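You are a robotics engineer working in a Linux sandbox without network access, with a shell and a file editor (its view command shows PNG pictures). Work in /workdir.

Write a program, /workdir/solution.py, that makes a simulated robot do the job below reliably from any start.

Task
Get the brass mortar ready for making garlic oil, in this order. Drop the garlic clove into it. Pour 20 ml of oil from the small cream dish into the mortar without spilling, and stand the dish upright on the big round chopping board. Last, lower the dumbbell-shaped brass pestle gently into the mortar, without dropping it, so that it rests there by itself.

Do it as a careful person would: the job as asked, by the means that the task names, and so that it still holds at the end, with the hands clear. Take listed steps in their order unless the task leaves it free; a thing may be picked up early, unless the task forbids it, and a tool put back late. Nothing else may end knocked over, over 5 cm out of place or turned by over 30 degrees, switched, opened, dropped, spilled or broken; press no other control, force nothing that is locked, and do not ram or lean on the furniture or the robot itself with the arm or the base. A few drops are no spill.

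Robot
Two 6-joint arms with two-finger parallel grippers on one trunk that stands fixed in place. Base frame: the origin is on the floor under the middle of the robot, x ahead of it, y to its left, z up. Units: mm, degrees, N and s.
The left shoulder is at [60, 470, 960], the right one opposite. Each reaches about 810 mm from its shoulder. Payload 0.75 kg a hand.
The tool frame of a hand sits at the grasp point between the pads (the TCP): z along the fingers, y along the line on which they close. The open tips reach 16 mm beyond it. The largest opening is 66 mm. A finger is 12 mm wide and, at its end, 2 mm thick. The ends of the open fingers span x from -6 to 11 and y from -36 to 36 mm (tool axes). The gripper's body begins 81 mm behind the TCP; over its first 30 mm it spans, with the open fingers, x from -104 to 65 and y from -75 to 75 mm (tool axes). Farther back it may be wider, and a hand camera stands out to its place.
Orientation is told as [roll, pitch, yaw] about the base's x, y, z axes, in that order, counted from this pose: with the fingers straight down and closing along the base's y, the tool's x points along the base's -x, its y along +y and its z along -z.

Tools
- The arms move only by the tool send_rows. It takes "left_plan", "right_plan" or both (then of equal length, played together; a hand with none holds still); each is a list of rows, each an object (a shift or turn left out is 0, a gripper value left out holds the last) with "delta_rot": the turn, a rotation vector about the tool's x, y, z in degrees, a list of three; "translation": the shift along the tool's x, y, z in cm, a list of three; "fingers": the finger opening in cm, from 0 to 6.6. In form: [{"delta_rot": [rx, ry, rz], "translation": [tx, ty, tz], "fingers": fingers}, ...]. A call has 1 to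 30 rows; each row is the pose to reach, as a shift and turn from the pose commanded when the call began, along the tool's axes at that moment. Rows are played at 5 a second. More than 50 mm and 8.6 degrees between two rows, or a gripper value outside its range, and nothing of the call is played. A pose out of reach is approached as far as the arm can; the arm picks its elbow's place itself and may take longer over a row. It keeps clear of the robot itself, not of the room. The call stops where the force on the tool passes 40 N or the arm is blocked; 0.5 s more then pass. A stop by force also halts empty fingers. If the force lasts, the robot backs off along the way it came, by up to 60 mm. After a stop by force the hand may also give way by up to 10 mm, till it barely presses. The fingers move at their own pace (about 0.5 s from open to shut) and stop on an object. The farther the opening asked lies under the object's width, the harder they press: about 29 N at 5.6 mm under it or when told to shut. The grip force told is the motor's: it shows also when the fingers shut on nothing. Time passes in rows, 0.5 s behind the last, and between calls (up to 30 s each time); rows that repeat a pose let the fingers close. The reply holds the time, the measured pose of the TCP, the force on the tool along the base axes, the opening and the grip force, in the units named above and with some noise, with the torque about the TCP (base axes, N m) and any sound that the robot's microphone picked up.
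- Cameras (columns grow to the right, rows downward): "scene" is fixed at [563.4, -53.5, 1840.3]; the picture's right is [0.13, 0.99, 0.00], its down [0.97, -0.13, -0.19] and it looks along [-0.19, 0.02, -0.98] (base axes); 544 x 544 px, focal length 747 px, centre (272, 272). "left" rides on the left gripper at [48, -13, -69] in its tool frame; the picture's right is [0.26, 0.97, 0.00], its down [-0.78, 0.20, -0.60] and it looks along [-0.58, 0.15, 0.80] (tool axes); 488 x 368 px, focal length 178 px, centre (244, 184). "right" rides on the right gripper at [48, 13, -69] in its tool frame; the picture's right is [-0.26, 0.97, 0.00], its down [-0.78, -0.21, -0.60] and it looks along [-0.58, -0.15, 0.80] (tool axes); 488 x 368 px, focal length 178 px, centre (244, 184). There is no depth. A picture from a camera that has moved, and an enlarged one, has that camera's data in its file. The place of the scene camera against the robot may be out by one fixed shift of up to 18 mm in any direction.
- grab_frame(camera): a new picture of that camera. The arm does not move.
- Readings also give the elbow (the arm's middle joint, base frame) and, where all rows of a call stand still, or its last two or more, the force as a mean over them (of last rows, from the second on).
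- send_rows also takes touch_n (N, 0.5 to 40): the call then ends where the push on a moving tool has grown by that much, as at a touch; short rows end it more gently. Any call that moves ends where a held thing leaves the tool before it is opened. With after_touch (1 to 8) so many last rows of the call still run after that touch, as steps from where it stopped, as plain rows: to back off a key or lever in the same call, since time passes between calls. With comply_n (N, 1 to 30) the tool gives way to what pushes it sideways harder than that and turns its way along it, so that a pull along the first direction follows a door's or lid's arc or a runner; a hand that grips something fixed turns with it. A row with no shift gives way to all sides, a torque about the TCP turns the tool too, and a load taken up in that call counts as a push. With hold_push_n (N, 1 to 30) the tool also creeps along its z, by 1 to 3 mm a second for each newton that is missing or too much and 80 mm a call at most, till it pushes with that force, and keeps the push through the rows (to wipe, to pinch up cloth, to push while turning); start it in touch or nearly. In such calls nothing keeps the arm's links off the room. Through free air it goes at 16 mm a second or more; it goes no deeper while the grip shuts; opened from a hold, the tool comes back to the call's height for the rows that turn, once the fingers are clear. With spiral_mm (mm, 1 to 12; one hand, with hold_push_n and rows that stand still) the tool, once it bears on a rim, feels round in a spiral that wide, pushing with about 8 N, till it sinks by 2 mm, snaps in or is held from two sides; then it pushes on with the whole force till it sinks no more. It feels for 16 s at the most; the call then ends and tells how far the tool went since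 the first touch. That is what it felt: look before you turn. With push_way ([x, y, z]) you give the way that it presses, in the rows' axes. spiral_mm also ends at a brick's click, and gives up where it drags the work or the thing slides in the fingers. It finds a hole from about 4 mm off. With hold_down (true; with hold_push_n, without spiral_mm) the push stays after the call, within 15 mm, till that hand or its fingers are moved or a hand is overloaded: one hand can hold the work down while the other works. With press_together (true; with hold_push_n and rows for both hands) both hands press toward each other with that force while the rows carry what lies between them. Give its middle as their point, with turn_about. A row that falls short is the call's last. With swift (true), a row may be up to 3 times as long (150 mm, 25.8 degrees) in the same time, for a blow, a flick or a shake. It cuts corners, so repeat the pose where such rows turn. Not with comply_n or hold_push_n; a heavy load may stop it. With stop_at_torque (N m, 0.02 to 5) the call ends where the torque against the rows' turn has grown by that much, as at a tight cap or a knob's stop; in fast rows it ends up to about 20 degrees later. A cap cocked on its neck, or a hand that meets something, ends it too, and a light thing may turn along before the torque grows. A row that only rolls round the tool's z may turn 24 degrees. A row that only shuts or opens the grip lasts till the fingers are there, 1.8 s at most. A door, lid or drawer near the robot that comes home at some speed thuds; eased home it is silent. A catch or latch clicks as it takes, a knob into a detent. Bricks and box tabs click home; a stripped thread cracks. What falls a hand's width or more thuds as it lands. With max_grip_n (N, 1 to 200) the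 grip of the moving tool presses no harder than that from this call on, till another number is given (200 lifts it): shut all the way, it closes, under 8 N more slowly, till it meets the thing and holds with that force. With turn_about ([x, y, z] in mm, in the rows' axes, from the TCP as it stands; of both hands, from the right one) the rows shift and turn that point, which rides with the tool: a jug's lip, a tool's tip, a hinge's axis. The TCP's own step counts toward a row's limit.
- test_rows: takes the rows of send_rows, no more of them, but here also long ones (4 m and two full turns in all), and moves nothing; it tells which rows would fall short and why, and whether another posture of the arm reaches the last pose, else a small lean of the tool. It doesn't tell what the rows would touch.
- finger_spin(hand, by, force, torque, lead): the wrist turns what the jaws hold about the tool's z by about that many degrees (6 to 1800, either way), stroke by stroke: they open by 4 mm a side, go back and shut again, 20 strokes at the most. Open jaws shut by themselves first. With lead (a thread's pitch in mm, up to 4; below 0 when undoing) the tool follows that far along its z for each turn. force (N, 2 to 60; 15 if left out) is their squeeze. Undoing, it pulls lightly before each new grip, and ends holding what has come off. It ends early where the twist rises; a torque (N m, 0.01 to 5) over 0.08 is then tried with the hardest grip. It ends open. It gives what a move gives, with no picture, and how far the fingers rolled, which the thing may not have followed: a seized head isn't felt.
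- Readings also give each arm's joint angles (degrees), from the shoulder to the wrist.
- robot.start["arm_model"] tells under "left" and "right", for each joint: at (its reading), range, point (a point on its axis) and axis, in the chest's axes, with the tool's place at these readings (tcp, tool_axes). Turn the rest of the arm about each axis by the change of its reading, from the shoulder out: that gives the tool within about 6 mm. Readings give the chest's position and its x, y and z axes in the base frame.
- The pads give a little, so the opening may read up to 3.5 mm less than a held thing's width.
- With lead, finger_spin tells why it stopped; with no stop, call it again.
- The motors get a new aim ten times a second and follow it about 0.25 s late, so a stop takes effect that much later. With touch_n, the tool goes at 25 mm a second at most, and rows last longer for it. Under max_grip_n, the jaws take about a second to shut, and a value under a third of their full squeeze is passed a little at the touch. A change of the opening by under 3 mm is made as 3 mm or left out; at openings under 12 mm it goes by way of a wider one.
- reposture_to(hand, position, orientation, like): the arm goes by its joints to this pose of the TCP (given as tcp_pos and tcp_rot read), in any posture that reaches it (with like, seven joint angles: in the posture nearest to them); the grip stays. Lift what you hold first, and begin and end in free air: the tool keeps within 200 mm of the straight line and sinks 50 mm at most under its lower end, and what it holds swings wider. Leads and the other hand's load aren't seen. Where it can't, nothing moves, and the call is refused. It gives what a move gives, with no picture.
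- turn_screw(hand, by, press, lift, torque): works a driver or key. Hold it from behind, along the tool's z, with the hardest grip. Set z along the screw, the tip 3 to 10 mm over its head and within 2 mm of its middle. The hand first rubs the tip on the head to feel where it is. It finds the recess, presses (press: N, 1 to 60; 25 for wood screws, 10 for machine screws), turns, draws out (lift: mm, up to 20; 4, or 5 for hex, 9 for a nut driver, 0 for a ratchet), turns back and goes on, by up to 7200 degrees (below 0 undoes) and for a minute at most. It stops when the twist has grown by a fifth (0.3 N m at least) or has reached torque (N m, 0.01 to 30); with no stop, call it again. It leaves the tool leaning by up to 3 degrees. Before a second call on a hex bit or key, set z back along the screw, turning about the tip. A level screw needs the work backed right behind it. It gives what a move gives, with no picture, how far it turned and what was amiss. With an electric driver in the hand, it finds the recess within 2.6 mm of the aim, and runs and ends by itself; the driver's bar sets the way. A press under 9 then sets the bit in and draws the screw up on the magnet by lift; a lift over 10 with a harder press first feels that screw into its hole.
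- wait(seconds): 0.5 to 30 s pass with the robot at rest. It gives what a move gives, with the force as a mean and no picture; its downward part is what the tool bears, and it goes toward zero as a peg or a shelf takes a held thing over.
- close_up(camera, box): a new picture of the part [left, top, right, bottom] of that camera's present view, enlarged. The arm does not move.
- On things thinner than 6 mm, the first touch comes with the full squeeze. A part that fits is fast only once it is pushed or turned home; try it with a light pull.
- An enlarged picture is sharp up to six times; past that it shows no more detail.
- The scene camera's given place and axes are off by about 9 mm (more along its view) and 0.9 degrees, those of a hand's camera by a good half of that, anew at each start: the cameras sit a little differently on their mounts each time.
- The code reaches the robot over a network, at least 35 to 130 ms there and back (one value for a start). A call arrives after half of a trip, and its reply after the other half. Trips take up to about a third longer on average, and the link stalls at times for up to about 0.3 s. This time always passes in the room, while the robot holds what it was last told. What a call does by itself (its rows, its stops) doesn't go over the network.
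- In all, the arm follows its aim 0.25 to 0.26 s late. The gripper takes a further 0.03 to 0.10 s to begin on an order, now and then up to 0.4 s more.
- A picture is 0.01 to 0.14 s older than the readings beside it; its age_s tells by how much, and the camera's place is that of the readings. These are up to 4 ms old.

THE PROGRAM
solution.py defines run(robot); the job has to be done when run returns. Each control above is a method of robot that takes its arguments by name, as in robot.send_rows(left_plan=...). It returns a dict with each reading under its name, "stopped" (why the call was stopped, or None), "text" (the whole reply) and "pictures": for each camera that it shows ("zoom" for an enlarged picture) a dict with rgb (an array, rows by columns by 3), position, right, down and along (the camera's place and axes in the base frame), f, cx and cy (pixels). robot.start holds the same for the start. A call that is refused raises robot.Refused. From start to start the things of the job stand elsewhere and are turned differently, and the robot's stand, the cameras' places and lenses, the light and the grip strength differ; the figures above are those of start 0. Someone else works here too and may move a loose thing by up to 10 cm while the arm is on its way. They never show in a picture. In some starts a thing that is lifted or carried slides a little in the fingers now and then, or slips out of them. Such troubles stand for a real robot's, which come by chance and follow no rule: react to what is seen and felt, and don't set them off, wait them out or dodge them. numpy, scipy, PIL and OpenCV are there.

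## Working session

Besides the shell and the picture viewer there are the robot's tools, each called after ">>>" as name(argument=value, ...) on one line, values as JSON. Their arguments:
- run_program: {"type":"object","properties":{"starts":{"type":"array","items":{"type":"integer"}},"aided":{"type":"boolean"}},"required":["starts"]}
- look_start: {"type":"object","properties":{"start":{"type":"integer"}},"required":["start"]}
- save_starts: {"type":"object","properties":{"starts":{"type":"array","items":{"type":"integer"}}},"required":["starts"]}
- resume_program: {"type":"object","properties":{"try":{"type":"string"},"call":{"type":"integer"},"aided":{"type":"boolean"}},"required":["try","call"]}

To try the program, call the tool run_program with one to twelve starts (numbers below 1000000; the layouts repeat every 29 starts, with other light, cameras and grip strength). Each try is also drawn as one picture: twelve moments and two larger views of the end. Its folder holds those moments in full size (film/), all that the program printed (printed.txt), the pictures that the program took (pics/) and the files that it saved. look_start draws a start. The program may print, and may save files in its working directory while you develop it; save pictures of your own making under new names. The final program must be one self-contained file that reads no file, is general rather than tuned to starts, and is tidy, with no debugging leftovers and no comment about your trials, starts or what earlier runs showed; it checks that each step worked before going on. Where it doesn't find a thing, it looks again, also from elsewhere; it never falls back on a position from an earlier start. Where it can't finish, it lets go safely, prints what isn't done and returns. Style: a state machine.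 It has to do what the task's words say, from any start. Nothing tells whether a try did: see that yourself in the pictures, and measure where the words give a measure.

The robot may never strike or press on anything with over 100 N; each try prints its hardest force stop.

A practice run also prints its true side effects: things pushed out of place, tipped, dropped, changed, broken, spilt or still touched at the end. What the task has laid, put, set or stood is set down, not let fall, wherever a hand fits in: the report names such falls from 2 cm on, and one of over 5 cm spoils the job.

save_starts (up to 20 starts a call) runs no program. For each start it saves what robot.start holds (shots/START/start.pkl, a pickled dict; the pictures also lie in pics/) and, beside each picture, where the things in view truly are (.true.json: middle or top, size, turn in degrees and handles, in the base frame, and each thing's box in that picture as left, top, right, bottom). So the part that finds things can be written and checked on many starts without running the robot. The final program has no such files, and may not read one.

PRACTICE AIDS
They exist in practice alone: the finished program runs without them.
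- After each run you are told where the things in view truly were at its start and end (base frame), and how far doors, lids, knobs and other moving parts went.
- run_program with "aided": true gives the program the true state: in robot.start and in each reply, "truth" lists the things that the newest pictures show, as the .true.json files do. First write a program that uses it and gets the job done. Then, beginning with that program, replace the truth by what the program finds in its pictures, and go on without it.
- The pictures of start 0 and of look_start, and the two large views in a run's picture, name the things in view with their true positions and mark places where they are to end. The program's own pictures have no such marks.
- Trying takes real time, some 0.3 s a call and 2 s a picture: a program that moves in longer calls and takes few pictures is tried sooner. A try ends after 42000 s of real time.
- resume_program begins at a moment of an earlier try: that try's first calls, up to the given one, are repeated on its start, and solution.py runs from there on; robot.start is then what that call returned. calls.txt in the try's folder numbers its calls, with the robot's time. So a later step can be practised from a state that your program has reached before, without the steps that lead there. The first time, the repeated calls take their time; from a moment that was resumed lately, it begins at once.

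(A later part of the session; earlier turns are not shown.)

>>> run_program(starts=[6,6013,19,1008], aided=true)

```text
start 6: the program ran to its end; ended at 316 s after 202 calls; force stops 3, the hardest at 40 N; side effects: none; picture: runs/018_start6/film.png
truly, at the start (base frame, mm): garlic clove middle [483.0, 165.0, 874.0], turned -88.0 degrees; brass mortar middle [545.0, 45.0, 905.0], turned -90.0 degrees; oil dish middle [534.0, -119.0, 867.0], turned 103.0 degrees; chopping board middle [585.0, 135.0, 858.0], turned -90.0 degrees; pestle middle [655.0, -100.0, 934.0], turned -90.0 degrees; dish rag middle [479.0, -296.0, 868.0], its own corners [[519.0, -229.0, 854.0], [484.0, -316.0, 853.0], [414.0, -348.0, 826.0], [410.0, -204.0, 844.0]], 32% lying open; chilli squeeze bottle middle [505.0, -398.0, 955.0], turned -90.0 degrees
truly, at the end (base frame, mm): garlic clove middle [565.0, 64.0, 890.0], turned 133.0 degrees; brass mortar middle [545.0, 45.0, 905.0], turned -90.0 degrees; oil dish middle [444.0, 124.0, 883.0], turned 144.0 degrees; chopping board middle [585.0, 135.0, 858.0], turned -90.0 degrees; pestle middle [545.0, 42.0, 966.0], turned -74.0 degrees; chilli squeeze bottle middle [505.0, -398.0, 955.0], turned -90.0 degrees; dish rag middle [479.0, -296.0, 868.0], its own corners [[519.0, -229.0, 854.0], [484.0, -316.0, 853.0], [414.0, -348.0, 826.0], [410.0, -204.0, 844.0]], 32% lying open; freezer door middle [337.0, -715.0, 1005.0], turned to 0.0 degrees (shut 0.0, open 110.0); water jug middle [695.0, -372.0, 1015.0], turned -90.0 degrees
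truly, parts that move: cabinet drawer slides from 0 (shut) to 260 (open) mm: 0 at the start, 0 to 0 on the way, 0 at the end; tall cabinet door turns from 0 (shut) to 88 (open) degrees: 0 at the start, 0 to 0 on the way, 0 at the end; freezer door turns from 0 (shut) to 110 (open) degrees: 0 at the start, 0 to 0 on the way, 0 at the end
Could not lower the pestle into the mortar: the right arm met too much force or was blocked.
Could not lower the pestle into the mortar: the right arm met too much force or was blocked.
Could not lower the pestle into the mortar: the right arm met too much force or was blocked.
Done: the mortar holds the clove, 21.2 ml of oil and the pestle.

start 6013: the program ran to its end; ended at 237 s after 178 calls; force stops 0; side effects: none; picture: runs/018_start6013/film.png
truly, at the start (base frame, mm): garlic clove middle [483.0, 115.0, 874.0], turned -88.0 degrees; brass mortar middle [545.0, -5.0, 905.0], turned -90.0 degrees; oil dish middle [503.0, -169.0, 867.0], turned 5.0 degrees; chopping board middle [585.0, 85.0, 858.0], turned -90.0 degrees; pestle middle [655.0, -150.0, 934.0], turned -90.0 degrees; dish rag middle [479.0, -346.0, 868.0], its own corners [[519.0, -279.0, 854.0], [484.0, -366.0, 853.0], [414.0, -398.0, 826.0], [410.0, -254.0, 844.0]], 32% lying open
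truly, at the end (base frame, mm): garlic clove middle [565.0, 1.0, 890.0], turned 133.0 degrees; brass mortar middle [545.0, -5.0, 905.0], turned -90.0 degrees; oil dish middle [478.0, 105.0, 883.0], turned 41.0 degrees; chopping board middle [586.0, 85.0, 858.0], turned -90.0 degrees; pestle middle [538.0, -10.0, 966.0], turned -74.0 degrees; chilli squeeze bottle middle [505.0, -448.0, 955.0], turned -90.0 degrees; dish rag middle [479.0, -346.0, 868.0], its own corners [[519.0, -279.0, 854.0], [484.0, -366.0, 853.0], [414.0, -398.0, 826.0], [410.0, -254.0, 844.0]], 32% lying open; water jug middle [695.0, -422.0, 1015.0], turned -90.0 degrees; freezer door middle [337.0, -765.0, 1005.0], turned to 0.0 degrees (shut 0.0, open 110.0); sink scraper middle [628.0, 396.0, 859.0], turned -88.0 degrees
truly, parts that move: cabinet drawer slides from 0 (shut) to 260 (open) mm: 0 at the start, 0 to 0 on the way, 0 at the end; tall cabinet door turns from 0 (shut) to 88 (open) degrees: 0 at the start, 0 to 0 on the way, 0 at the end; freezer door turns from 0 (shut) to 110 (open) degrees: 0 at the start, 0 to 0 on the way, 0 at the end
Done: the mortar holds the clove, 18.5 ml of oil and the pestle.

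start 19: the program ran to its end; ended at 242 s after 198 calls; force stops 0; side effects: none; picture: runs/018_start19/film.png
truly, at the start (base frame, mm): garlic clove middle [483.0, 115.0, 874.0], turned -88.0 degrees; brass mortar middle [545.0, -5.0, 905.0], turned -90.0 degrees; oil dish middle [536.0, -176.0, 867.0], turned -89.0 degrees; chopping board middle [585.0, 85.0, 858.0], turned -90.0 degrees; pestle middle [655.0, -150.0, 934.0], turned -90.0 degrees; dish rag middle [479.0, -346.0, 868.0], its own corners [[519.0, -279.0, 854.0], [484.0, -366.0, 853.0], [414.0, -398.0, 826.0], [410.0, -254.0, 844.0]], 32% lying open
truly, at the end (base frame, mm): garlic clove middle [536.0, 17.0, 890.0], turned -126.0 degrees; brass mortar middle [545.0, -5.0, 905.0], turned -90.0 degrees; oil dish middle [465.0, 98.0, 883.0], turned -53.0 degrees; chopping board middle [585.0, 85.0, 858.0], turned -90.0 degrees; pestle middle [561.0, -10.0, 966.0], turned -75.0 degrees; chilli squeeze bottle middle [505.0, -448.0, 955.0], turned -90.0 degrees; dish rag middle [479.0, -346.0, 868.0], its own corners [[519.0, -279.0, 854.0], [484.0, -366.0, 853.0], [414.0, -398.0, 826.0], [410.0, -254.0, 844.0]], 32% lying open; spice jar middle [463.0, -578.0, 1280.0], turned -118.0 degrees; spice jar middle [442.0, -640.0, 1278.0], turned -132.0 degrees; water jug middle [695.0, -422.0, 1015.0], turned -90.0 degrees; freezer door middle [337.0, -765.0, 1005.0], turned to 0.0 degrees (shut 0.0, open 110.0); sink scraper middle [628.0, 396.0, 859.0], turned -88.0 degrees
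truly, parts that move: cabinet drawer slides from 0 (shut) to 260 (open) mm: 0 at the start, 0 to 0 on the way, 0 at the end; tall cabinet door turns from 0 (shut) to 88 (open) degrees: 0 at the start, 0 to 0 on the way, 0 at the end; freezer door turns from 0 (shut) to 110 (open) degrees: 0 at the start, 0 to 0 on the way, 0 at the end
Done: the mortar holds the clove, 19.9 ml of oil and the pestle.

start 1008: the program ran to its end; ended at 238 s after 174 calls; force stops 0; side effects: none; picture: runs/018_start1008/film.png
truly, at the start (base frame, mm): garlic clove middle [483.0, 65.0, 874.0], turned -88.0 degrees; brass mortar middle [545.0, -55.0, 905.0], turned -90.0 degrees; oil dish middle [518.0, -211.0, 867.0], turned -168.0 degrees; chopping board middle [585.0, 35.0, 858.0], turned -90.0 degrees; pestle middle [655.0, -200.0, 934.0], turned -90.0 degrees; dish rag middle [479.0, -396.0, 868.0], its own corners [[519.0, -329.0, 854.0], [484.0, -416.0, 853.0], [414.0, -448.0, 826.0], [410.0, -304.0, 844.0]], 32% lying open; chilli squeeze bottle middle [505.0, -498.0, 955.0], turned -90.0 degrees
truly, at the end (base frame, mm): brass mortar middle [545.0, -55.0, 905.0], turned -90.0 degrees; oil dish middle [491.0, 77.0, 883.0], turned -155.0 degrees; chopping board middle [585.0, 35.0, 858.0], turned -90.0 degrees; pestle middle [539.0, -47.0, 966.0], turned -73.0 degrees; chilli squeeze bottle middle [505.0, -498.0, 955.0], turned -90.0 degrees; dish rag middle [479.0, -396.0, 868.0], its own corners [[519.0, -329.0, 854.0], [484.0, -416.0, 853.0], [414.0, -448.0, 826.0], [410.0, -304.0, 844.0]], 32% lying open; spice jar middle [570.0, -633.0, 1284.0], turned -110.0 degrees; sink scraper middle [628.0, 346.0, 859.0], turned -88.0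 degrees; water jug middle [695.0, -472.0, 1015.0], turned -90.0 degrees; spice jar lid middle [570.0, -633.0, 1335.0], turned -110.0 degrees
truly, parts that move: cabinet drawer slides from 0 (shut) to 260 (open) mm: 0 at the start, 0 to 0 on the way, 0 at the end; tall cabinet door turns from 0 (shut) to 88 (open) degrees: 0 at the start, 0 to 0 on the way, 0 at the end
Done: the mortar holds the clove, 18.4 ml of oil and the pestle.
```

```bash
cd /workdir; ls; ls runs | tail -20; wc -l src/*.py; cat src/c_job.py
```

```text
build.sh
dev
pics
runs
shots
solution.py
src
start0
015_start2
015_start3
016_start1
016_start2
016_start4
016_start5
016_start6
016_start7
017_start1008
017_start2009
017_start3010
017_start4011
017_start5012
017_start6
017_start6013
017_start7014
018_start1008
018_start19
018_start6
018_start6013
  576 src/a_core.py
  208 src/b_arm.py
  594 src/c_job.py
 1378 total


# -------------------------------------------------------------------------------- workplace

USUAL_WORKTOP = Pose([550, 0, 850])
MOVED_AT_MOST = 140.0
LOOKOUTS = ((50, 380, 170), (22, 340, 170), (58, 480, 150))
COMFORTABLE, FAIR = 12.0, 8.0


def around(model, pose, margin=1.3):
    """Points that frame a thing for an enlarged picture."""
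    middle = model.hull.mean(0)
    return pose.outer(middle + (model.hull - middle) * margin)


class Workplace:
    """Knows where the things are, looks for them, and takes the hands round them."""

    def __init__(self, robot):
        self.left, self.right = Arm(robot, "left"), Arm(robot, "right")
        self.scene = Camera(robot, "scene")
        self.places = {}

    def other(self, arm):
        return self.right if arm is self.left else self.left

    def ground(self, model, points):
        """The height of a thing that rests at these points, on the board or beside it."""
        board = self.places[BOARD].p
        return board[2] - model.foot + BOARD.top * (flat_distance(points, board) < BOARD.radius)

    def free_ground(self, model, points):
        """The same, but NaN where the mortar or the dish stands."""
        heights = self.ground(model, points)
        for other in {MORTAR, DISH} & set(self.places) if model in (CLOVE, PESTLE) else ():
            heights[flat_distance(points, self.places[other].p) < other.radius] = math.nan
        return heights

    def spot(self, camera, model, guess, reach):
        """Seeks a thing in a camera's whole picture and makes sure of it in an enlarged one."""
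        rough = [guess]
        if reach > 15:
            ground = None if model is BOARD else partial(self.free_ground, model)
            rough = [pose for merit, pose in matches(camera.view(), model, guess, reach, ground)[:3] if merit > 0.33]
        sure = (find(camera.view(around(model, pose)), model, [pose], 12) for pose in rough)
        return next(filter(None, sure), None)

    def remember(self, camera, model, pose):
        if camera is self.scene and model is not BOARD:
            pose = Pose([*pose.p[:2], self.ground(model, pose.p)], pose.upright().R)
        elif camera is not self.scene and model is not CLOVE:
            pose = camera.level(pose)
        self.places[model] = pose.upright()
        return self.places[model]

    def search(self, model, arm, cameras=None, reaches=(500,)):
        """Seeks a thing all over the worktop, from one lookout of a free arm after another."""
        guess = self.places.get(BOARD, USUAL_WORKTOP)
        scout = self.other(arm) if arm.held else arm
        for lookout in (None, *LOOKOUTS):
            if lookout:
                self.travel(scout, scout.post(*lookout))
            for reach, camera in itertools.product(reaches, cameras or (self.scene, scout)):
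                pose = self.spot(camera, model, guess, reach)
                if pose:
                    self.remember(camera, model, pose)
                    if scout is not arm:
                        self.park(scout)
                    return self.places[model]
        raise Setback(f"the {model.name} is nowhere to be seen")

    def place(self, model, arm):
        return self.places.get(model) or self.search(model, arm)

    def recheck(self, model, arm):
        """A thing's place as the scene camera shows it now, else as it was last seen."""
        before = self.place(model, arm)
        pose = (self.spot(self.scene, model, before, 15)
                or self.spot(self.scene, model, before, MOVED_AT_MOST))
        return self.remember(self.scene, model, pose) if pose else before

    def sight(self, arm, model, reach=12):
        """Fits a thing anew by a hand's camera; it is a setback if it is not about where it was."""
        before = self.places[model]
        pose = self.spot(arm, model, before, reach) or self.spot(arm, model, before, MOVED_AT_MOST)
        if not pose:
            del self.places[model]
            raise Setback(f"the {model.name} is not to be seen where it was")
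        if flat_distance(self.remember(arm, model, pose).p, before.p) > reach + 8:
            raise Setback(f"the {model.name} has been moved")
        return self.places[model]

    def clearance(self, arm, pose, spared):
        """The gap between a hand at this pose, with its load, and the things not spared."""
        points = pose.outer(np.vstack([HAND_BODY, grid([3], [-33, 0, 33], [16, -30])]))
        if arm.held:
            points = np.vstack([points, (pose @ arm.in_hand).outer(arm.held.hull)])
        return min((np.maximum(flat_distance(points, place.p) - model.radius,
                               points[:, 2] - place.p[2] - model.top).min()
                    for model, place in self.places.items() if model not in spared), default=math.inf)

    def comfort(self, arm, *poses, spared=()):
        """How far the worst of the poses is from both the arm's limits and the things."""
        return min(min(COMFORTABLE, arm.ease(pose), self.clearance(arm, pose, spared) / 2) for pose in poses)

    def travel(self, arm, goal, tolerance=None, **options):
        """Goes to the goal by the simplest comfortable one of some ways round the things."""
        start = arm.pose
        back = -heading(arm.bearing((start.p + goal.p) / 2))
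        top = max(start.p[2], goal.p[2])
        ways = [[goal]]
        for away, up, shares in itertools.product((0, 50, 100), (0, 45, 90), ((0.5,), (0, 0.6), (0.4, 1), (0, 1))):
            stops = [start.toward(goal, share).shifted(back * away) for share in shares]
            ways.append([Pose([*stop.p[:2], top + up], stop.R) for stop in stops] + [goal])

        def cost(way):
            total = 0.0
            for a, b in zip([start] + way, way):
                length = np.linalg.norm(b.p - a.p) + 20
                for share in (np.arange(7) + 0.5) / 7:
                    total += length * (1 + (COMFORTABLE - self.comfort(arm, a.toward(b, share))) ** 2 / 15)
            return total

        for pose in min(ways, key=cost)[:-1]:
            arm.go(pose, **options)
        arm.go(goal, tolerance, **options)

    def park(self, arm):
        self.travel(arm, arm.post(27, 270, 170))

    def back_off(self, arm):
        """Draws an empty hand up and away from whatever it is near."""
        if arm.pose.p[2] < self.places.get(BOARD, USUAL_WORKTOP).p[2] + 170:
            arm.go(arm.pose.shifted(UP * 45 - arm.pose.axis * 25), speed=50)
            arm.go(arm.pose.shifted(UP * 30 - arm.pose.axis * 50), speed=80)

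    def put_back(self, arm):
        """Sets a hand's load down where it was taken."""
        spot = arm.taken_at
        self.travel(arm, arm.carrying(spot.shifted(UP * 25)), 8, speed=50, turn_speed=12)
        arm.touch_down()
        arm.release(min(arm.opening + 35, FULL_OPENING))

    def reach_for(self, arm, model, grips, standoff, stages):
        """Brings the open fingers round a thing by the first comfortable grip, looking on the way."""
        def start_of(grip):
            goal = grip(self.places[model])
            return goal @ Pose([0, 0, -stages[0][0]]), goal.shifted(UP * standoff[1] - goal.axis * standoff[0])

        grip = max(grips, key=lambda grip: self.comfort(arm, grip(self.places[model]), *start_of(grip),
                                                        spared=(model, BOARD)))
        self.travel(arm, start_of(grip)[1], fingers=FULL_OPENING)
        arm.calibrate()
        self.sight(arm, model, 30)
        for back, opening in stages:
            arm.go(grip(self.places[model]) @ Pose([0, 0, -back]), 2.5 + back / 12, speed=70, fingers=opening)
            self.sight(arm, model)
        if np.linalg.norm(grip(self.places[model]).p - arm.pose.p) > 3.5:
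            arm.go(grip(self.places[model]), 2.5, speed=40)
            self.sight(arm, model)
        return self.places.pop(model)


# -------------------------------------------------------------------------------------- job

RETRIES = 5
DOSE, DOSE_SLACK = 20.0, 1.7
GAUGE_SCALE = 0.95
DISH_LEAN = 29.5
CLOVE_HELD, DISH_HELD, PESTLE_HELD = (9, 36), (0.8, 12), (12, 40)


def clove_grip(azimuth, lean, clove):
    """Fingers on both flanks of the clove, their tips just off the surface it lies on."""
    axes = leaning(azimuth + np.clip(wrapped(azimuth_of(clove.R[:, 0]) - azimuth, 180), -20, 20), lean)
    return Pose(clove.p - axes @ (FINGER_MIDDLE + [0, 0, 11]), axes)


def dish_grip(azimuth, dish):
    """A pinch on the near wall, slanted a little so that the camera looks into the dish."""
    axes = leaning(azimuth, DISH_LEAN, 90) @ turn([0, 12, 0])
    return Pose(dish.p - heading(azimuth) * 45 - axes @ (FINGER_MIDDLE + [0, 0, 1.5]), axes)


def pestle_grip(azimuth, lean, pestle):
    """Fingers round the shaft, above its centre of weight and under the knob."""
    axes = leaning(azimuth, lean)
    return Pose(pestle.p + UP * 112 - axes @ (FINGER_MIDDLE + [0, 0, 3]), axes)


def tilt_that_leaves(volume):
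    tilts = np.arange(60.0, 0, -1)
    left = [Oil.brimming(turn([tilt, 0, 0]) @ UP).volume for tilt in tilts]
    return float(np.interp(volume, left, tilts))


def nearest_first(reach, step):
    return sorted(steps(reach, step), key=abs)


@dataclass
class PouringWay:
    """Where the hand points, to which side of that the oil runs, and how far short of the middle."""
    azimuth: float
    side: float
    short: float


class State(Enum):
    SURVEY = "find the things"
    PICK_CLOVE = "pick up the clove"
    DROP_CLOVE = "drop the clove into the mortar"
    CHECK_CLOVE = "see the clove in the mortar"
    PICK_DISH = "pick up the dish"
    POUR = "pour the oil into the mortar"
    SET_DISH = "stand the dish on the board"
    CHECK_DISH = "see the dish on the board"
    PICK_PESTLE = "pick up the pestle"
    SET_PESTLE = "lower the pestle into the mortar"
    CHECK_PESTLE = "see the pestle rest in the mortar"
    DONE = ""


WHILE_HOLDING = {CLOVE: State.DROP_CLOVE, DISH: State.POUR, PESTLE: State.SET_PESTLE}
WITH_EMPTY_HANDS = {State.DROP_CLOVE: State.CHECK_CLOVE, State.CHECK_CLOVE: State.PICK_CLOVE,
                    State.POUR: State.PICK_DISH, State.SET_DISH: State.CHECK_DISH,
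                    State.CHECK_DISH: State.PICK_DISH, State.SET_PESTLE: State.CHECK_PESTLE,
                    State.CHECK_PESTLE: State.PICK_PESTLE}


class Job(Workplace):
    """Each state has a method of its name, which gives the next state or raises a Setback."""

    def __init__(self, robot):
        super().__init__(robot)
        self.troubles = (Setback, robot.Refused)
        self.clove_inside = None
        self.oil_poured, self.oil_left, self.tilt_bias, self.oil_ups = 0.0, None, 0.0, []

    def work(self):
        state, setbacks = State.SURVEY, Counter()
        while state is not State.DONE:
            say('==',state.name.lower())
            try:
                state = getattr(self, state.name.lower())()
            except self.troubles as trouble:
                print(f"Could not {state.value}: {trouble}.")
                say('!!',trouble)
                setbacks[state] += 1
                if setbacks[state] > RETRIES:
                    return self.give_up(state)
                state = self.recover(state)
        print(f"Done: the mortar holds the clove, {self.oil_poured:.1f} ml of oil and the pestle.")

    def recover(self, state):
        """The state to go on from after a setback."""
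        held = self.left.held or self.right.held
        if held:
            return WHILE_HOLDING[held]
        for arm in (self.left, self.right):
            with suppress(*self.troubles):
                self.back_off(arm)
        return WITH_EMPTY_HANDS.get(state, state)

    def give_up(self, state):
        for arm in (self.left, self.right):
            for _ in range(2):
                with suppress(*self.troubles):
                    if arm.held:
                        self.put_back(arm)
                    self.back_off(arm)
        states = list(State)
        print("Not done:", "; ".join(left.value for left in states[states.index(state):-1]) + ".")

    def survey(self):
        for model in (BOARD, MORTAR, DISH, PESTLE):
            self.place(model, self.right)
        arm, mortar = self.left, self.places[MORTAR]
        azimuth = arm.bearing(mortar.p)
        self.travel(arm, Pose(mortar.p - heading(azimuth) * 190 + UP * 165, leaning(azimuth, 15)),
                    fingers=FULL_OPENING)
        arm.calibrate()
        mortar = self.recheck(MORTAR, arm)
        shift = self.sight(arm, MORTAR, 60).p - mortar.p
        self.scene.shift += shift
        for model in (BOARD, DISH, PESTLE):
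            self.places[model] = self.places[model].shifted(shift)
        return State.PICK_CLOVE

    # -- the clove

    def pick_clove(self):
        arm = self.left
        clove = self.search(CLOVE, arm, (arm, self.scene), (BOARD.radius, BOARD.radius + MOVED_AT_MOST))
        along = azimuth_of(clove.R[:, 0])
        ends = sorted((along, along + 180), key=lambda end: abs(wrapped(end - arm.bearing(clove.p))))
        grips = [partial(clove_grip, end, lean) for end in ends for lean in (25, 15, 5, -5, -15, -25)]
        arm.grasp(CLOVE, self.reach_for(arm, CLOVE, grips, (75, 0), [(30, 50), (0, 50)]), 7)
        arm.check_hold(*CLOVE_HELD)
        arm.go(arm.pose.shifted(UP * 60), 12, speed=80)
        arm.check_hold(*CLOVE_HELD)
        return State.DROP_CLOVE

    def drop_clove(self):
        arm = self.left
        azimuth = arm.bearing(self.place(MORTAR, arm).p)

        def over(lean, beyond, height):
            point = self.places[MORTAR].p + heading(azimuth) * beyond + UP * (MORTAR.top + height)
            return Pose(point - leaning(azimuth, lean) @ arm.in_hand.p, leaning(azimuth, lean))

        stages = (-55, 65), (-10, 35), (15, 6)
        lean = max(range(33, 58, 3), key=lambda lean: self.comfort(
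            arm, *[over(lean, *stage) for stage in stages], spared=(MORTAR,)))
        self.travel(arm, over(lean, *stages[0]), 12)
        arm.check_hold(*CLOVE_HELD)
        self.sight(arm, MORTAR, 30)
        arm.go(over(lean, *stages[1]), 6, speed=80)
        self.sight(arm, MORTAR)
        arm.go(over(lean, *stages[2]), 4, speed=60)
        arm.release(34)
        arm.go(arm.pose.shifted(UP * 60 - heading(azimuth) * 30), speed=100)
        return State.CHECK_CLOVE

    def look_inside(self, camera):
        """Notes where the clove lies in the mortar; tells whether it was seen there."""
        view = camera.view(around(MORTAR, self.places[MORTAR], 1.2))
        mortar = find(view, MORTAR, [self.places[MORTAR]], 15)
        clove = mortar and find(view, CLOVE_ON_BRASS, [mortar @ Pose(UP * (MORTAR_FLOOR - CLOVE.foot))], 33)
        if clove:
            self.clove_inside = clove.shifted(-mortar.p)
        return bool(clove)

    def check_clove(self):
        arm = self.left
        mortar = self.place(MORTAR, arm)
        azimuth = arm.bearing(mortar.p)
        above = mortar.p - heading(azimuth) * 25 + UP * 140
        views = [Pose(above, leaning(azimuth, lean, -90)) @ Pose([-15, 0, 0]) for lean in (35, 42, 49)]
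        self.travel(arm, max(views, key=partial(self.comfort, arm)), fingers=FULL_OPENING)
        seen = self.look_inside(arm)
        self.park(arm)
        self.recheck(MORTAR, arm)
        if seen or self.look_inside(self.scene):
            return State.PICK_DISH
        raise Setback("the clove is not in the mortar")

    # -- the oil

    def pick_dish(self):
        arm = self.right
        bearing = arm.bearing(self.recheck(DISH, arm).p)
        grips = [partial(dish_grip, bearing + turned) for turned in np.arange(-25, 50, 5)]
        dish = self.reach_for(arm, DISH, grips, (80, 40), [(45, FULL_OPENING), (20, 26), (0, 26)])
        arm.grasp(DISH, dish, FULL_GRIP)
        self.oil_left = None
        self.feel_dish()
        arm.go(arm.carrying(arm.load.upright().shifted(UP * 45)), 12, speed=40, turn_speed=10)
        self.feel_dish()
        return State.POUR

    def feel_dish(self):
        """Looks how the dish lies in the fingers; gives the picture if it shows that clearly."""
        arm = self.right
        arm.check_hold(*DISH_HELD)
        view = arm.view(around(DISH, arm.load, 1.15), with_load=True)
        dish = find(view, HELD_DISH, [arm.load.turned(turn(arm.pose.axis * twist), arm.pose.p)
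                                      for twist in (0, -11, 11)], 6)
        if dish:
            arm.in_hand = arm.pose.inverse() @ dish
        return dish and view

    def measure_oil(self):
        """The volume in the held dish once three looks agree on it; sets the hand level by it too."""
        arm, volumes = self.right, []
        for _ in range(8):
            arm.wait(1.2)
            view = self.feel_dish()
            oil = view and gauge(view, arm.load)
            if oil:
                self.oil_ups.append(arm.read.R @ arm.in_hand.R @ oil.up)
                arm.levelling = aligning(np.mean(self.oil_ups, 0), UP)
                volumes.append(oil.volume)
                if len(volumes) >= 3 and np.ptp(volumes[-3:]) < 1.6:
                    return np.mean(volumes[-3:])
        raise Setback("the level of the oil is not clear")

    def level_dish(self, azimuth):
        """The held dish's axes when it is upright and lies toward this azimuth from the fingers."""
        dish = (Pose(R=leaning(0, DISH_LEAN, 90)) @ self.right.in_hand).upright()
        return turn(UP * (azimuth - azimuth_of(dish.p))) @ dish.R

    def pouring_pose(self, way, tilt):
        """The hand's pose with the dish tilted and its lip over the mortar."""
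        arm, mortar = self.right, self.places[MORTAR]
        toward = heading(way.azimuth + way.side)
        dish = Pose(-toward * LIP_RADIUS, self.level_dish(way.azimuth))
        dish = dish.turned(turn(np.cross(UP, toward) * tilt), np.zeros(3))
        lift = MORTAR.top + 14 - dish.outer(DISH.hull)[:, 2].min()
        lip = mortar.p + toward * 4 - heading(arm.bearing(mortar.p)) * way.short + UP * lift
        return arm.carrying(dish.shifted(lip))

    def gauging_pose(self, way):
        """The hand's pose with the dish level and a little clear of where it pours."""
        return self.pouring_pose(replace(way, short=2 * way.short), 0).shifted(UP * 35)

    def tip(self, way, tilt):
        """Tilts the dish till no more runs out and rights it again; gives the tilt reached."""
        arm = self.right
        arm.glide(self.pouring_pose(way, tilt - 12).shifted(UP * 10), speed=40, turn_speed=12)
        self.feel_dish()
        arm.glide(self.pouring_pose(way, tilt - 2), speed=30, turn_speed=6)
        for _ in range(5):
            if angle_between(arm.load.axis, UP) > tilt - 0.25:
                break
            arm.glide(self.pouring_pose(way, tilt), speed=20, turn_speed=3)
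        arm.wait(2)
        reached = angle_between(arm.load.axis, UP)
        arm.glide(self.pouring_pose(way, tilt - 12).shifted(UP * 10), speed=40, turn_speed=12)
        return reached

    def pour(self):
        if self.oil_poured > DOSE - DOSE_SLACK:
            return State.SET_DISH
        arm = self.right
        bearing = arm.bearing(self.place(MORTAR, arm).p)
        ways = [PouringWay(bearing + turned, side, short)
                for short in (0, 7, 14, 21) for side in (90, 75, 105) for turned in nearest_first(40, 5)]
        way = max(ways, key=lambda way: min(FAIR, self.comfort(
            arm, self.gauging_pose(way), self.pouring_pose(way, 10), self.pouring_pose(way, 33), spared=(MORTAR,))))
        say('way',way.azimuth-bearing,way.side,way.short,[round(arm.ease(p),1) for p in (self.gauging_pose(way), self.pouring_pose(way, 10), self.pouring_pose(way, 33))])
        self.travel(arm, self.gauging_pose(way), speed=70, turn_speed=15)
        self.feel_dish()
        self.sight(arm, MORTAR, 30)
        reached, self.oil_ups = None, []
        for _ in range(10):
            arm.go(self.gauging_pose(way), 12, speed=40, turn_speed=12)
            self.sight(arm, MORTAR)
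            before, self.oil_left = self.oil_left, self.measure_oil()
            run_out = 0 if before is None else before - self.oil_left
            self.oil_poured += run_out * GAUGE_SCALE
            say('POURED',self.oil_poured,'left',self.oil_left,'tilt',reached,'bias',self.tilt_bias)
            if self.oil_poured > DOSE - DOSE_SLACK:
                return State.SET_DISH
            if reached:
                self.tilt_bias = reached - tilt_that_leaves(self.oil_left) if run_out > 1 else self.tilt_bias + 0.6
            portion = 0.7 * (DOSE - self.oil_poured) / GAUGE_SCALE
            reached = self.tip(way, tilt_that_leaves(self.oil_left - portion) + self.tilt_bias)
        raise Setback("too little oil has run out")

    def set_dish(self):
        arm = self.right
        board, mortar = self.places[BOARD], self.place(MORTAR, arm)

        def over(spot, turned, height):
            return arm.carrying(Pose(spot + UP * height, self.level_dish(arm.bearing(spot) + turned)))

        spots = np.vstack([ring(radius, 0, 72)[0] for radius in (40, 70, 95, 110, 120, 130, 140)]) + board.p
        spots[:, 2] = mortar.p[2] - self.ground(MORTAR, mortar.p) + self.ground(DISH, board.p)
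        spots = spots[flat_distance(spots, mortar.p) > MORTAR.radius + DISH.radius + 10]
        way = max(itertools.product(spots, nearest_first(20, 10)),
                  key=lambda way: min(FAIR, self.comfort(arm, over(*way, 20), spared=(BOARD,))))
        say('set',way[0]-mortar.p,way[1],self.comfort(arm, over(*way, 20), spared=(BOARD,)))
        self.travel(arm, over(*way, 45), speed=70, turn_speed=15)
        self.feel_dish()
        arm.go(over(*way, 18), 5, speed=40, turn_speed=15)
        self.feel_dish()
        arm.touch_down()
        self.feel_dish()
        say('dish rests',arm.load.p-way[0],angle_between(arm.load.axis,UP))
        if abs(arm.load.p[2] - way[0][2]) > 15:
            raise Setback("the dish has not come to rest at the height of the board")
        self.places[DISH] = arm.load.upright()
        arm.release(38)
        arm.go(arm.swung(arm.pose, 60).shifted(-arm.pose.axis * 15), speed=50)
        return State.CHECK_DISH

    def check_dish(self):
        arm = self.right
        guess = self.places.get(DISH)
        dish = guess and self.spot(arm, DISH_ON_PALE, guess, 12)
        self.park(arm)
        dish = dish or self.spot(self.scene, DISH_ON_PALE, self.places[BOARD], BOARD.radius)
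        if not dish or flat_distance(dish.p, self.places[BOARD].p) > BOARD.radius - 20:
            self.places.pop(DISH, None)
            raise Setback("the dish is not standing on the board")
        self.places[DISH] = dish
        return State.PICK_PESTLE

    # -- the pestle

    def watch_mortar(self):
        """Has the left hand look at the mortar from the side; gives how far it is from where it was."""
        arm = self.left
        before = self.place(MORTAR, self.right)
        azimuth = arm.bearing(before.p)
        post = Pose(before.p - heading(azimuth) * 170 + UP * 140, leaning(azimuth, 48))
        if np.linalg.norm(post.p - arm.pose.p) > 60:
            self.travel(arm, post, fingers=FULL_OPENING)
        return self.sight(arm, MORTAR, 40).p - before.p

    def pick_pestle(self):
        arm = self.right
        mortar = self.recheck(MORTAR, arm)
        self.look_inside(self.scene)
        azimuth = arm.bearing(mortar.p)
        short = mortar.shifted(UP * 45 - heading(azimuth) * 140)
        self.travel(arm, max((pestle_grip(azimuth, lean, short) for lean in (55, 50, 45, 40)),
                             key=partial(self.comfort, arm)), fingers=FULL_OPENING)
        mortar = self.sight(arm, MORTAR, 30)
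        self.left.shift -= self.watch_mortar()
        self.places[MORTAR] = mortar
        pestle = self.recheck(PESTLE, arm)

        def ease(way):
            return min(18, *(arm.ease(pestle_grip(arm.bearing(end.p) + way[0], way[1], end))
                             for end in (pestle, mortar.shifted(UP * MORTAR_FLOOR))))

        ways = sorted(itertools.product((0, -10, -20, 10, -30, 20), range(47, 69, 3)), key=ease, reverse=True)
        grips = [partial(pestle_grip, arm.bearing(pestle.p) + turned, lean) for turned, lean in ways[:12]]
        pestle = self.reach_for(arm, PESTLE, grips, (110, 0), [(50, FULL_OPENING), (0, FULL_OPENING)])
        arm.grasp(PESTLE, pestle, 7, FULL_GRIP)
        arm.check_hold(*PESTLE_HELD)
        return State.SET_PESTLE

    def watch_pestle(self):
        """Looks from the side how the pestle hangs; between flat pads it cannot have gone sideways."""
        arm = self.right
        arm.check_hold(*PESTLE_HELD)
        self.watch_mortar()
        across = arm.pose.R[:, 1]
        guesses = [arm.load.turned(turn(across * twist), arm.pose.p).shifted(UP * slid)
                   for twist in (0, -12, 12) for slid in (0, -10, 10, -20)]
        seen = find(self.left.view(around(PESTLE, arm.load, 1.6)), HELD_PESTLE, guesses, 12)
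        if seen and abs((seen.p - arm.load.p) @ across) < 25:
            twist = turn_vector(aligning(arm.load.axis, seen.axis)) @ across
            foot = seen.p - across * ((seen.p - arm.load.p) @ across)
            arm.in_hand = arm.pose.inverse() @ Pose(foot, turn(across * twist) @ arm.load.R)

    def pestle_spot(self):
        """The place on the mortar's floor nearest to its middle that keeps clear of the clove."""
        clove = self.clove_inside.outer(grid([-7, 0, 7], [0], [0]))
        offset = max(rings((0, 0), (4, 0), (8, 0), (12, 0)), key=lambda at: min(flat_distance(clove, at).min(), 37))
        return self.places[MORTAR].p + offset + UP * MORTAR_FLOOR

    def set_pestle(self):
        arm = self.right
        self.watch_mortar()
        clear = MORTAR.top - MORTAR_FLOOR + 32

        def over(height):
            spot = self.pestle_spot()
            axes = turn(UP * (arm.bearing(spot) - arm.bearing(arm.load.p))) @ arm.load.upright().R
            return arm.carrying(arm.swung(Pose(spot, axes), height))

        arm.go(arm.swung(arm.pose, self.pestle_spot()[2] + clear + 12 - arm.load.p[2]), 12, speed=70)
        arm.check_hold(*PESTLE_HELD)
        arm.go(over(clear), speed=70, turn_speed=20)
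        self.watch_pestle()
        arm.go(over(clear - 20), 9, speed=50)
        self.watch_pestle()
        arm.go(over(22), 6, speed=50)
        arm.touch_down()
        arm.check_hold(*PESTLE_HELD)
        say('pestle foot',arm.load.p-self.pestle_spot(),'spot',self.pestle_spot()-self.places[MORTAR].p,'clove',self.clove_inside.p,'tilt',angle_between(arm.load.axis,UP))
        if arm.load.p[2] - self.pestle_spot()[2] > 30:
            raise Setback("the pestle has not gone down into the mortar")
        arm.release(FULL_OPENING)
        arm.go(arm.swung(arm.pose, 30).shifted(-heading(azimuth_of(arm.pose.axis)) * 130), speed=60)
        return State.CHECK_PESTLE

    def handle_seen(self, arm):
        """Whether a hand's camera shows the pestle's handle rising out of the mortar, upright or leaning."""
        mortar = self.spot(arm, MORTAR, self.places[MORTAR], 40) or self.places[MORTAR]
        view = arm.view(mortar.outer(rings((125, 40), (50, 200))))
        view.mask(mortar.outer(MORTAR.hull))
        feet = [Pose(UP * MORTAR_FLOOR)]
        feet += [Pose(heading(azimuth) * out + UP * height, turn(heading(azimuth + 90) * lean))
                 for lean, out, height in ((36, 0, 24), (52, -30, 27)) for azimuth in range(0, 360, 20)]
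        return any(find(view, HANDLE, [mortar @ foot @ Pose(UP * HANDLE_START)], 21) for foot in feet)

    def check_pestle(self):
        self.watch_mortar()
        seen = self.handle_seen(self.left) or self.handle_seen(self.right)
        for arm in (self.right, self.left):
            self.park(arm)
        if not seen:
            raise Setback("the pestle is not in the mortar")
        return State.DONE


def run(robot):
    Job(robot).work()
```

```bash
cd /workdir; cat src/b_arm.py
```

```text
# ------------------------------------------------------------------------- cameras and arms

FULL_OPENING, FULL_GRIP = 66.0, 200
FINGER_MIDDLE = np.array([3.0, 0.0, 0.0])
ROW_TIME = 0.2
HAND_BODY = np.vstack([grid([-40, 0, 40], steps(75, 25), [-81, -111]),
                       grid([-104, -72], steps(30, 30), [-81, -111]),
                       grid([65], steps(30, 30), [-60, -90]),
                       grid([-35, 35], [-35, 35], [-150, -200])])


class Setback(Exception):
    """A step did not come off; it may be tried again."""


class Camera:
    """The scene camera; shift takes what it sees into the frame of the hands."""

    def __init__(self, robot, name, mount=Pose()):
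        self.robot, self.name = robot, name
        self.lens = View(robot.start["pictures"][name], mount.inverse())
        self.shift = np.zeros(3)

    def picture(self, points):
        """A new picture, enlarged on the points (in the frame of the mount) if there are any."""
        if points is None:
            return self.robot.grab_frame(camera=self.name)["pictures"][self.name]
        size = self.lens.size
        pixels = np.clip(self.lens.pixels(points - self.shift), 0, size)
        low, high = pixels.min(0), pixels.max(0)
        half = np.clip(np.max((high - low) / size), 1 / 6, 1) * size / 2
        middle = np.clip((low + high) / 2, half, size - half)
        box = [int(value) for value in np.concatenate([middle - half, middle + half])]
        return self.robot.close_up(camera=self.name, box=box)["pictures"]["zoom"]

    def view(self, points=None):
        return View(self.picture(points), Pose(self.shift))


class Arm:
    """One arm with its camera and its load. Poses are those read, set level by what is seen."""

    def __init__(self, robot, side):
        self.robot, self.side = robot, side
        model = robot.start["arm_model"][side]
        shoulder, elbow, wrist = (np.array(model["point"][k]) for k in (1, 3, 5))
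        self.shoulder = shoulder + robot.start["chest position"]
        self.upper_arm, self.forearm, self.hand = np.linalg.norm(
            [elbow - shoulder, wrist - elbow, model["tcp"] - wrist], axis=1)
        self.levelling, self.shift = np.eye(3), np.zeros(3)
        self.note(robot.start)
        self.camera, self.camera_trust = Camera(robot, side, self.read), 0.0
        self.held, self.in_hand, self.taken_at = None, None, None
        self.pace = 1.0

    def note(self, reply):
        def reading(name):
            return reply[f"{self.side}_{name}"]
        axes = Rotation.from_euler("xyz", reading("tcp_rot"), degrees=True).as_matrix() @ FINGERS_DOWN
        self.read = Pose(reading("tcp_pos"), axes)
        self.opening = reading("opening")
        self.stopped = reply["stopped"]

    @property
    def pose(self):
        return Pose(self.read.p + self.shift, self.levelling @ self.read.R)

    @property
    def load(self):
        return self.pose @ self.in_hand

    def carrying(self, pose):
        """The hand's pose that puts its load at this pose."""
        return pose @ self.in_hand.inverse()

    def bearing(self, point):
        return azimuth_of(point - self.shoulder)

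    def post(self, inward, distance, height):
        """A pose with the fingers nearly down, placed from the shoulder; inward is in degrees."""
        azimuth = -math.copysign(inward, self.shoulder[1])
        return Pose(self.shoulder + heading(azimuth) * distance + UP * height, leaning(azimuth, 18))

    def swung(self, pose, rise):
        """The pose raised from the shoulder alone, where a far-reaching arm feels least friction."""
        out = pose.p - self.shoulder
        return pose.turned(turn(unit(np.cross(out, UP)) * math.degrees(rise / np.linalg.norm(out))), self.shoulder)

    def span(self, pose):
        """From the shoulder to the wrist."""
        return pose.p - self.hand * pose.axis - self.shoulder

    def elbow(self, pose):
        """The angle by which the elbow is bent."""
        square = np.sum(self.span(pose) ** 2) - self.upper_arm ** 2 - self.forearm ** 2
        return math.degrees(math.acos(np.clip(square / (2 * self.upper_arm * self.forearm), -1, 1)))

    def ease(self, pose):
        """The room, in about degrees, before the arm is stretched out or its wrist gets awkward."""
        span, elbow = self.span(pose), self.elbow(pose)
        stretch = (self.upper_arm + self.forearm - np.linalg.norm(span) - 12) / 3
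        hinge = unit(np.cross(UP, span))
        forearm = turn(hinge * elbow / 2) @ span
        wrist_hinge = unit(np.cross(forearm, pose.axis))
        bend = angle_between(forearm, pose.axis)
        return min(stretch, bend - 12, 122 - bend, 100 - angle_between(hinge, wrist_hinge),
                   (160 - angle_between(wrist_hinge, pose.R[:, 1])) / 2)

    def play(self, path, fingers=None, **options):
        """Runs through the poses, five a second; tells whether it got to the end."""
        for first in range(0, len(path), 30):
            origin = path[first - 1] if first else self.pose
            rows = [{"translation": ((pose.p - origin.p) @ self.read.R / 10).tolist(),
                     "delta_rot": turn_vector(origin.R.T @ pose.R).tolist()}
                    for pose in path[first:first + 30]]
            if fingers is not None:
                rows[0]["fingers"] = fingers / 10
            self.note(self.robot.send_rows(**{f"{self.side}_plan": rows}, **options))
            if self.stopped:
                return False
        return True

    def glide(self, goal, speed=200, turn_speed=35, **options):
        """Moves along a straight line, starting and ending softly; the slower, the more stretched."""
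        start = self.pose
        elbows = sorted(map(self.elbow, (start, goal)))
        time = max(np.linalg.norm(goal.p - start.p) / speed, start.angle_to(goal) / turn_speed,
                   (elbows[1] - elbows[0]) / np.interp(elbows[0], (45, 90), (12, 45)))
        count = max(1, math.ceil(1.5 * time / self.pace / ROW_TIME))
        shares = np.arange(1, count + 1) / count
        if not self.play([start.toward(goal, share) for share in shares ** 2 * (3 - 2 * shares)], **options):
            self.pace = max(self.pace * 0.6, 0.3)
            raise Setback(f"the {self.side} arm met too much force or was blocked")

    def go(self, goal, tolerance=None, **options):
        """Moves to the goal and, given a tolerance, takes up what the soft joints leave over."""
        if self.ease(goal) < -4:
            raise Setback(f"the {self.side} arm cannot reach there")
        self.glide(goal, **options)
        for _ in range(4 if tolerance else 0):
            if max(np.linalg.norm(goal.p - self.pose.p), self.pose.angle_to(goal)) < tolerance:
                break
            self.glide(goal, speed=50, turn_speed=12)
        if np.linalg.norm(goal.p - self.pose.p) > 40:
            raise Setback(f"the {self.side} hand did not get where it was sent")

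    def touch_down(self):
        """Lets the load sink slowly till it bears on something and sinks no more."""
        for rows in [18] + [9] * 10:
            height = self.pose.p[2]
            self.play([self.pose] * rows, hold_push_n=2.3, push_way=(-self.pose.R[2]).tolist())
            if rows < 18 and height - self.pose.p[2] < 1.0:
                return
        raise Setback(f"the {self.held.name} has not come to rest on anything")

    def fingers(self, opening, **options):
        self.play([self.pose] * 2, fingers=opening, **options)

    def grasp(self, model, pose, *forces):
        """Shuts the fingers on a thing with one force after another."""
        self.held, self.in_hand, self.taken_at = model, self.pose.inverse() @ pose, pose
        for force in forces:
            self.fingers(0, max_grip_n=force)

    def release(self, opening):
        self.fingers(opening, max_grip_n=FULL_GRIP)
        self.held = None

    def check_hold(self, least, most):
        """It is a setback unless the fingers stand as far apart as the load should keep them."""
        if not least < self.opening < most:
            name = self.held.name
            self.release(min(self.opening + 25, FULL_OPENING))
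            raise Setback(f"the {name} is not in the fingers")

    def wait(self, seconds):
        self.note(self.robot.wait(seconds=seconds))

    def view(self, points=None, with_load=False):
        """A picture by the hand's camera, enlarged on the points if any, less fingers and load."""
        picture = self.camera.picture(None if points is None else self.pose.inner(points))
        view = View(picture, self.pose @ Pose(self.camera.shift) @ self.read.inverse())
        for hull in finger_hulls(self.opening):
            view.mask(self.pose.outer(hull))
        if self.held and not with_load:
            view.mask(self.load.outer(self.held.hull))
        return view

    def level(self, seen):
        """Takes a thing that was seen askew to be upright; gives its pose after that."""
        correction = aligning(seen.axis, UP)
        self.levelling = correction @ self.levelling
        return seen.turned(correction, self.pose.p)

    def calibrate(self):
        """Finds how the camera sits on the hand from where the open fingertips show."""
        tips = fingertips(self.opening)
        model = Model("fingers", tips, tips.points, "dark", least_fall=0.08, tolerance=0.4, step=1,
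                      enough=0.5, shift_sd=(40, 40, 40), turn_sd=(0.01, 0.01, 0.01))
        view = View(self.camera.picture(model.hull * 1.25), self.read.inverse())
        sight = unit(np.array([3, 0, 16]) - view.eye)
        shifts = grid(steps(9, 1), steps(9, 1), steps(21, 1.5)) @ aligning(UP, sight).T
        start = Pose(shifts[np.argmax(likeness(view, model, Pose(), shifts))])
        fit = refine(view, model, start, (2, 1.5, 1, 1, 0.7), start)
        if fit.agreement > max(self.camera_trust, model.enough):
            self.camera.shift, self.camera_trust = -fit.pose.p, fit.agreement
```

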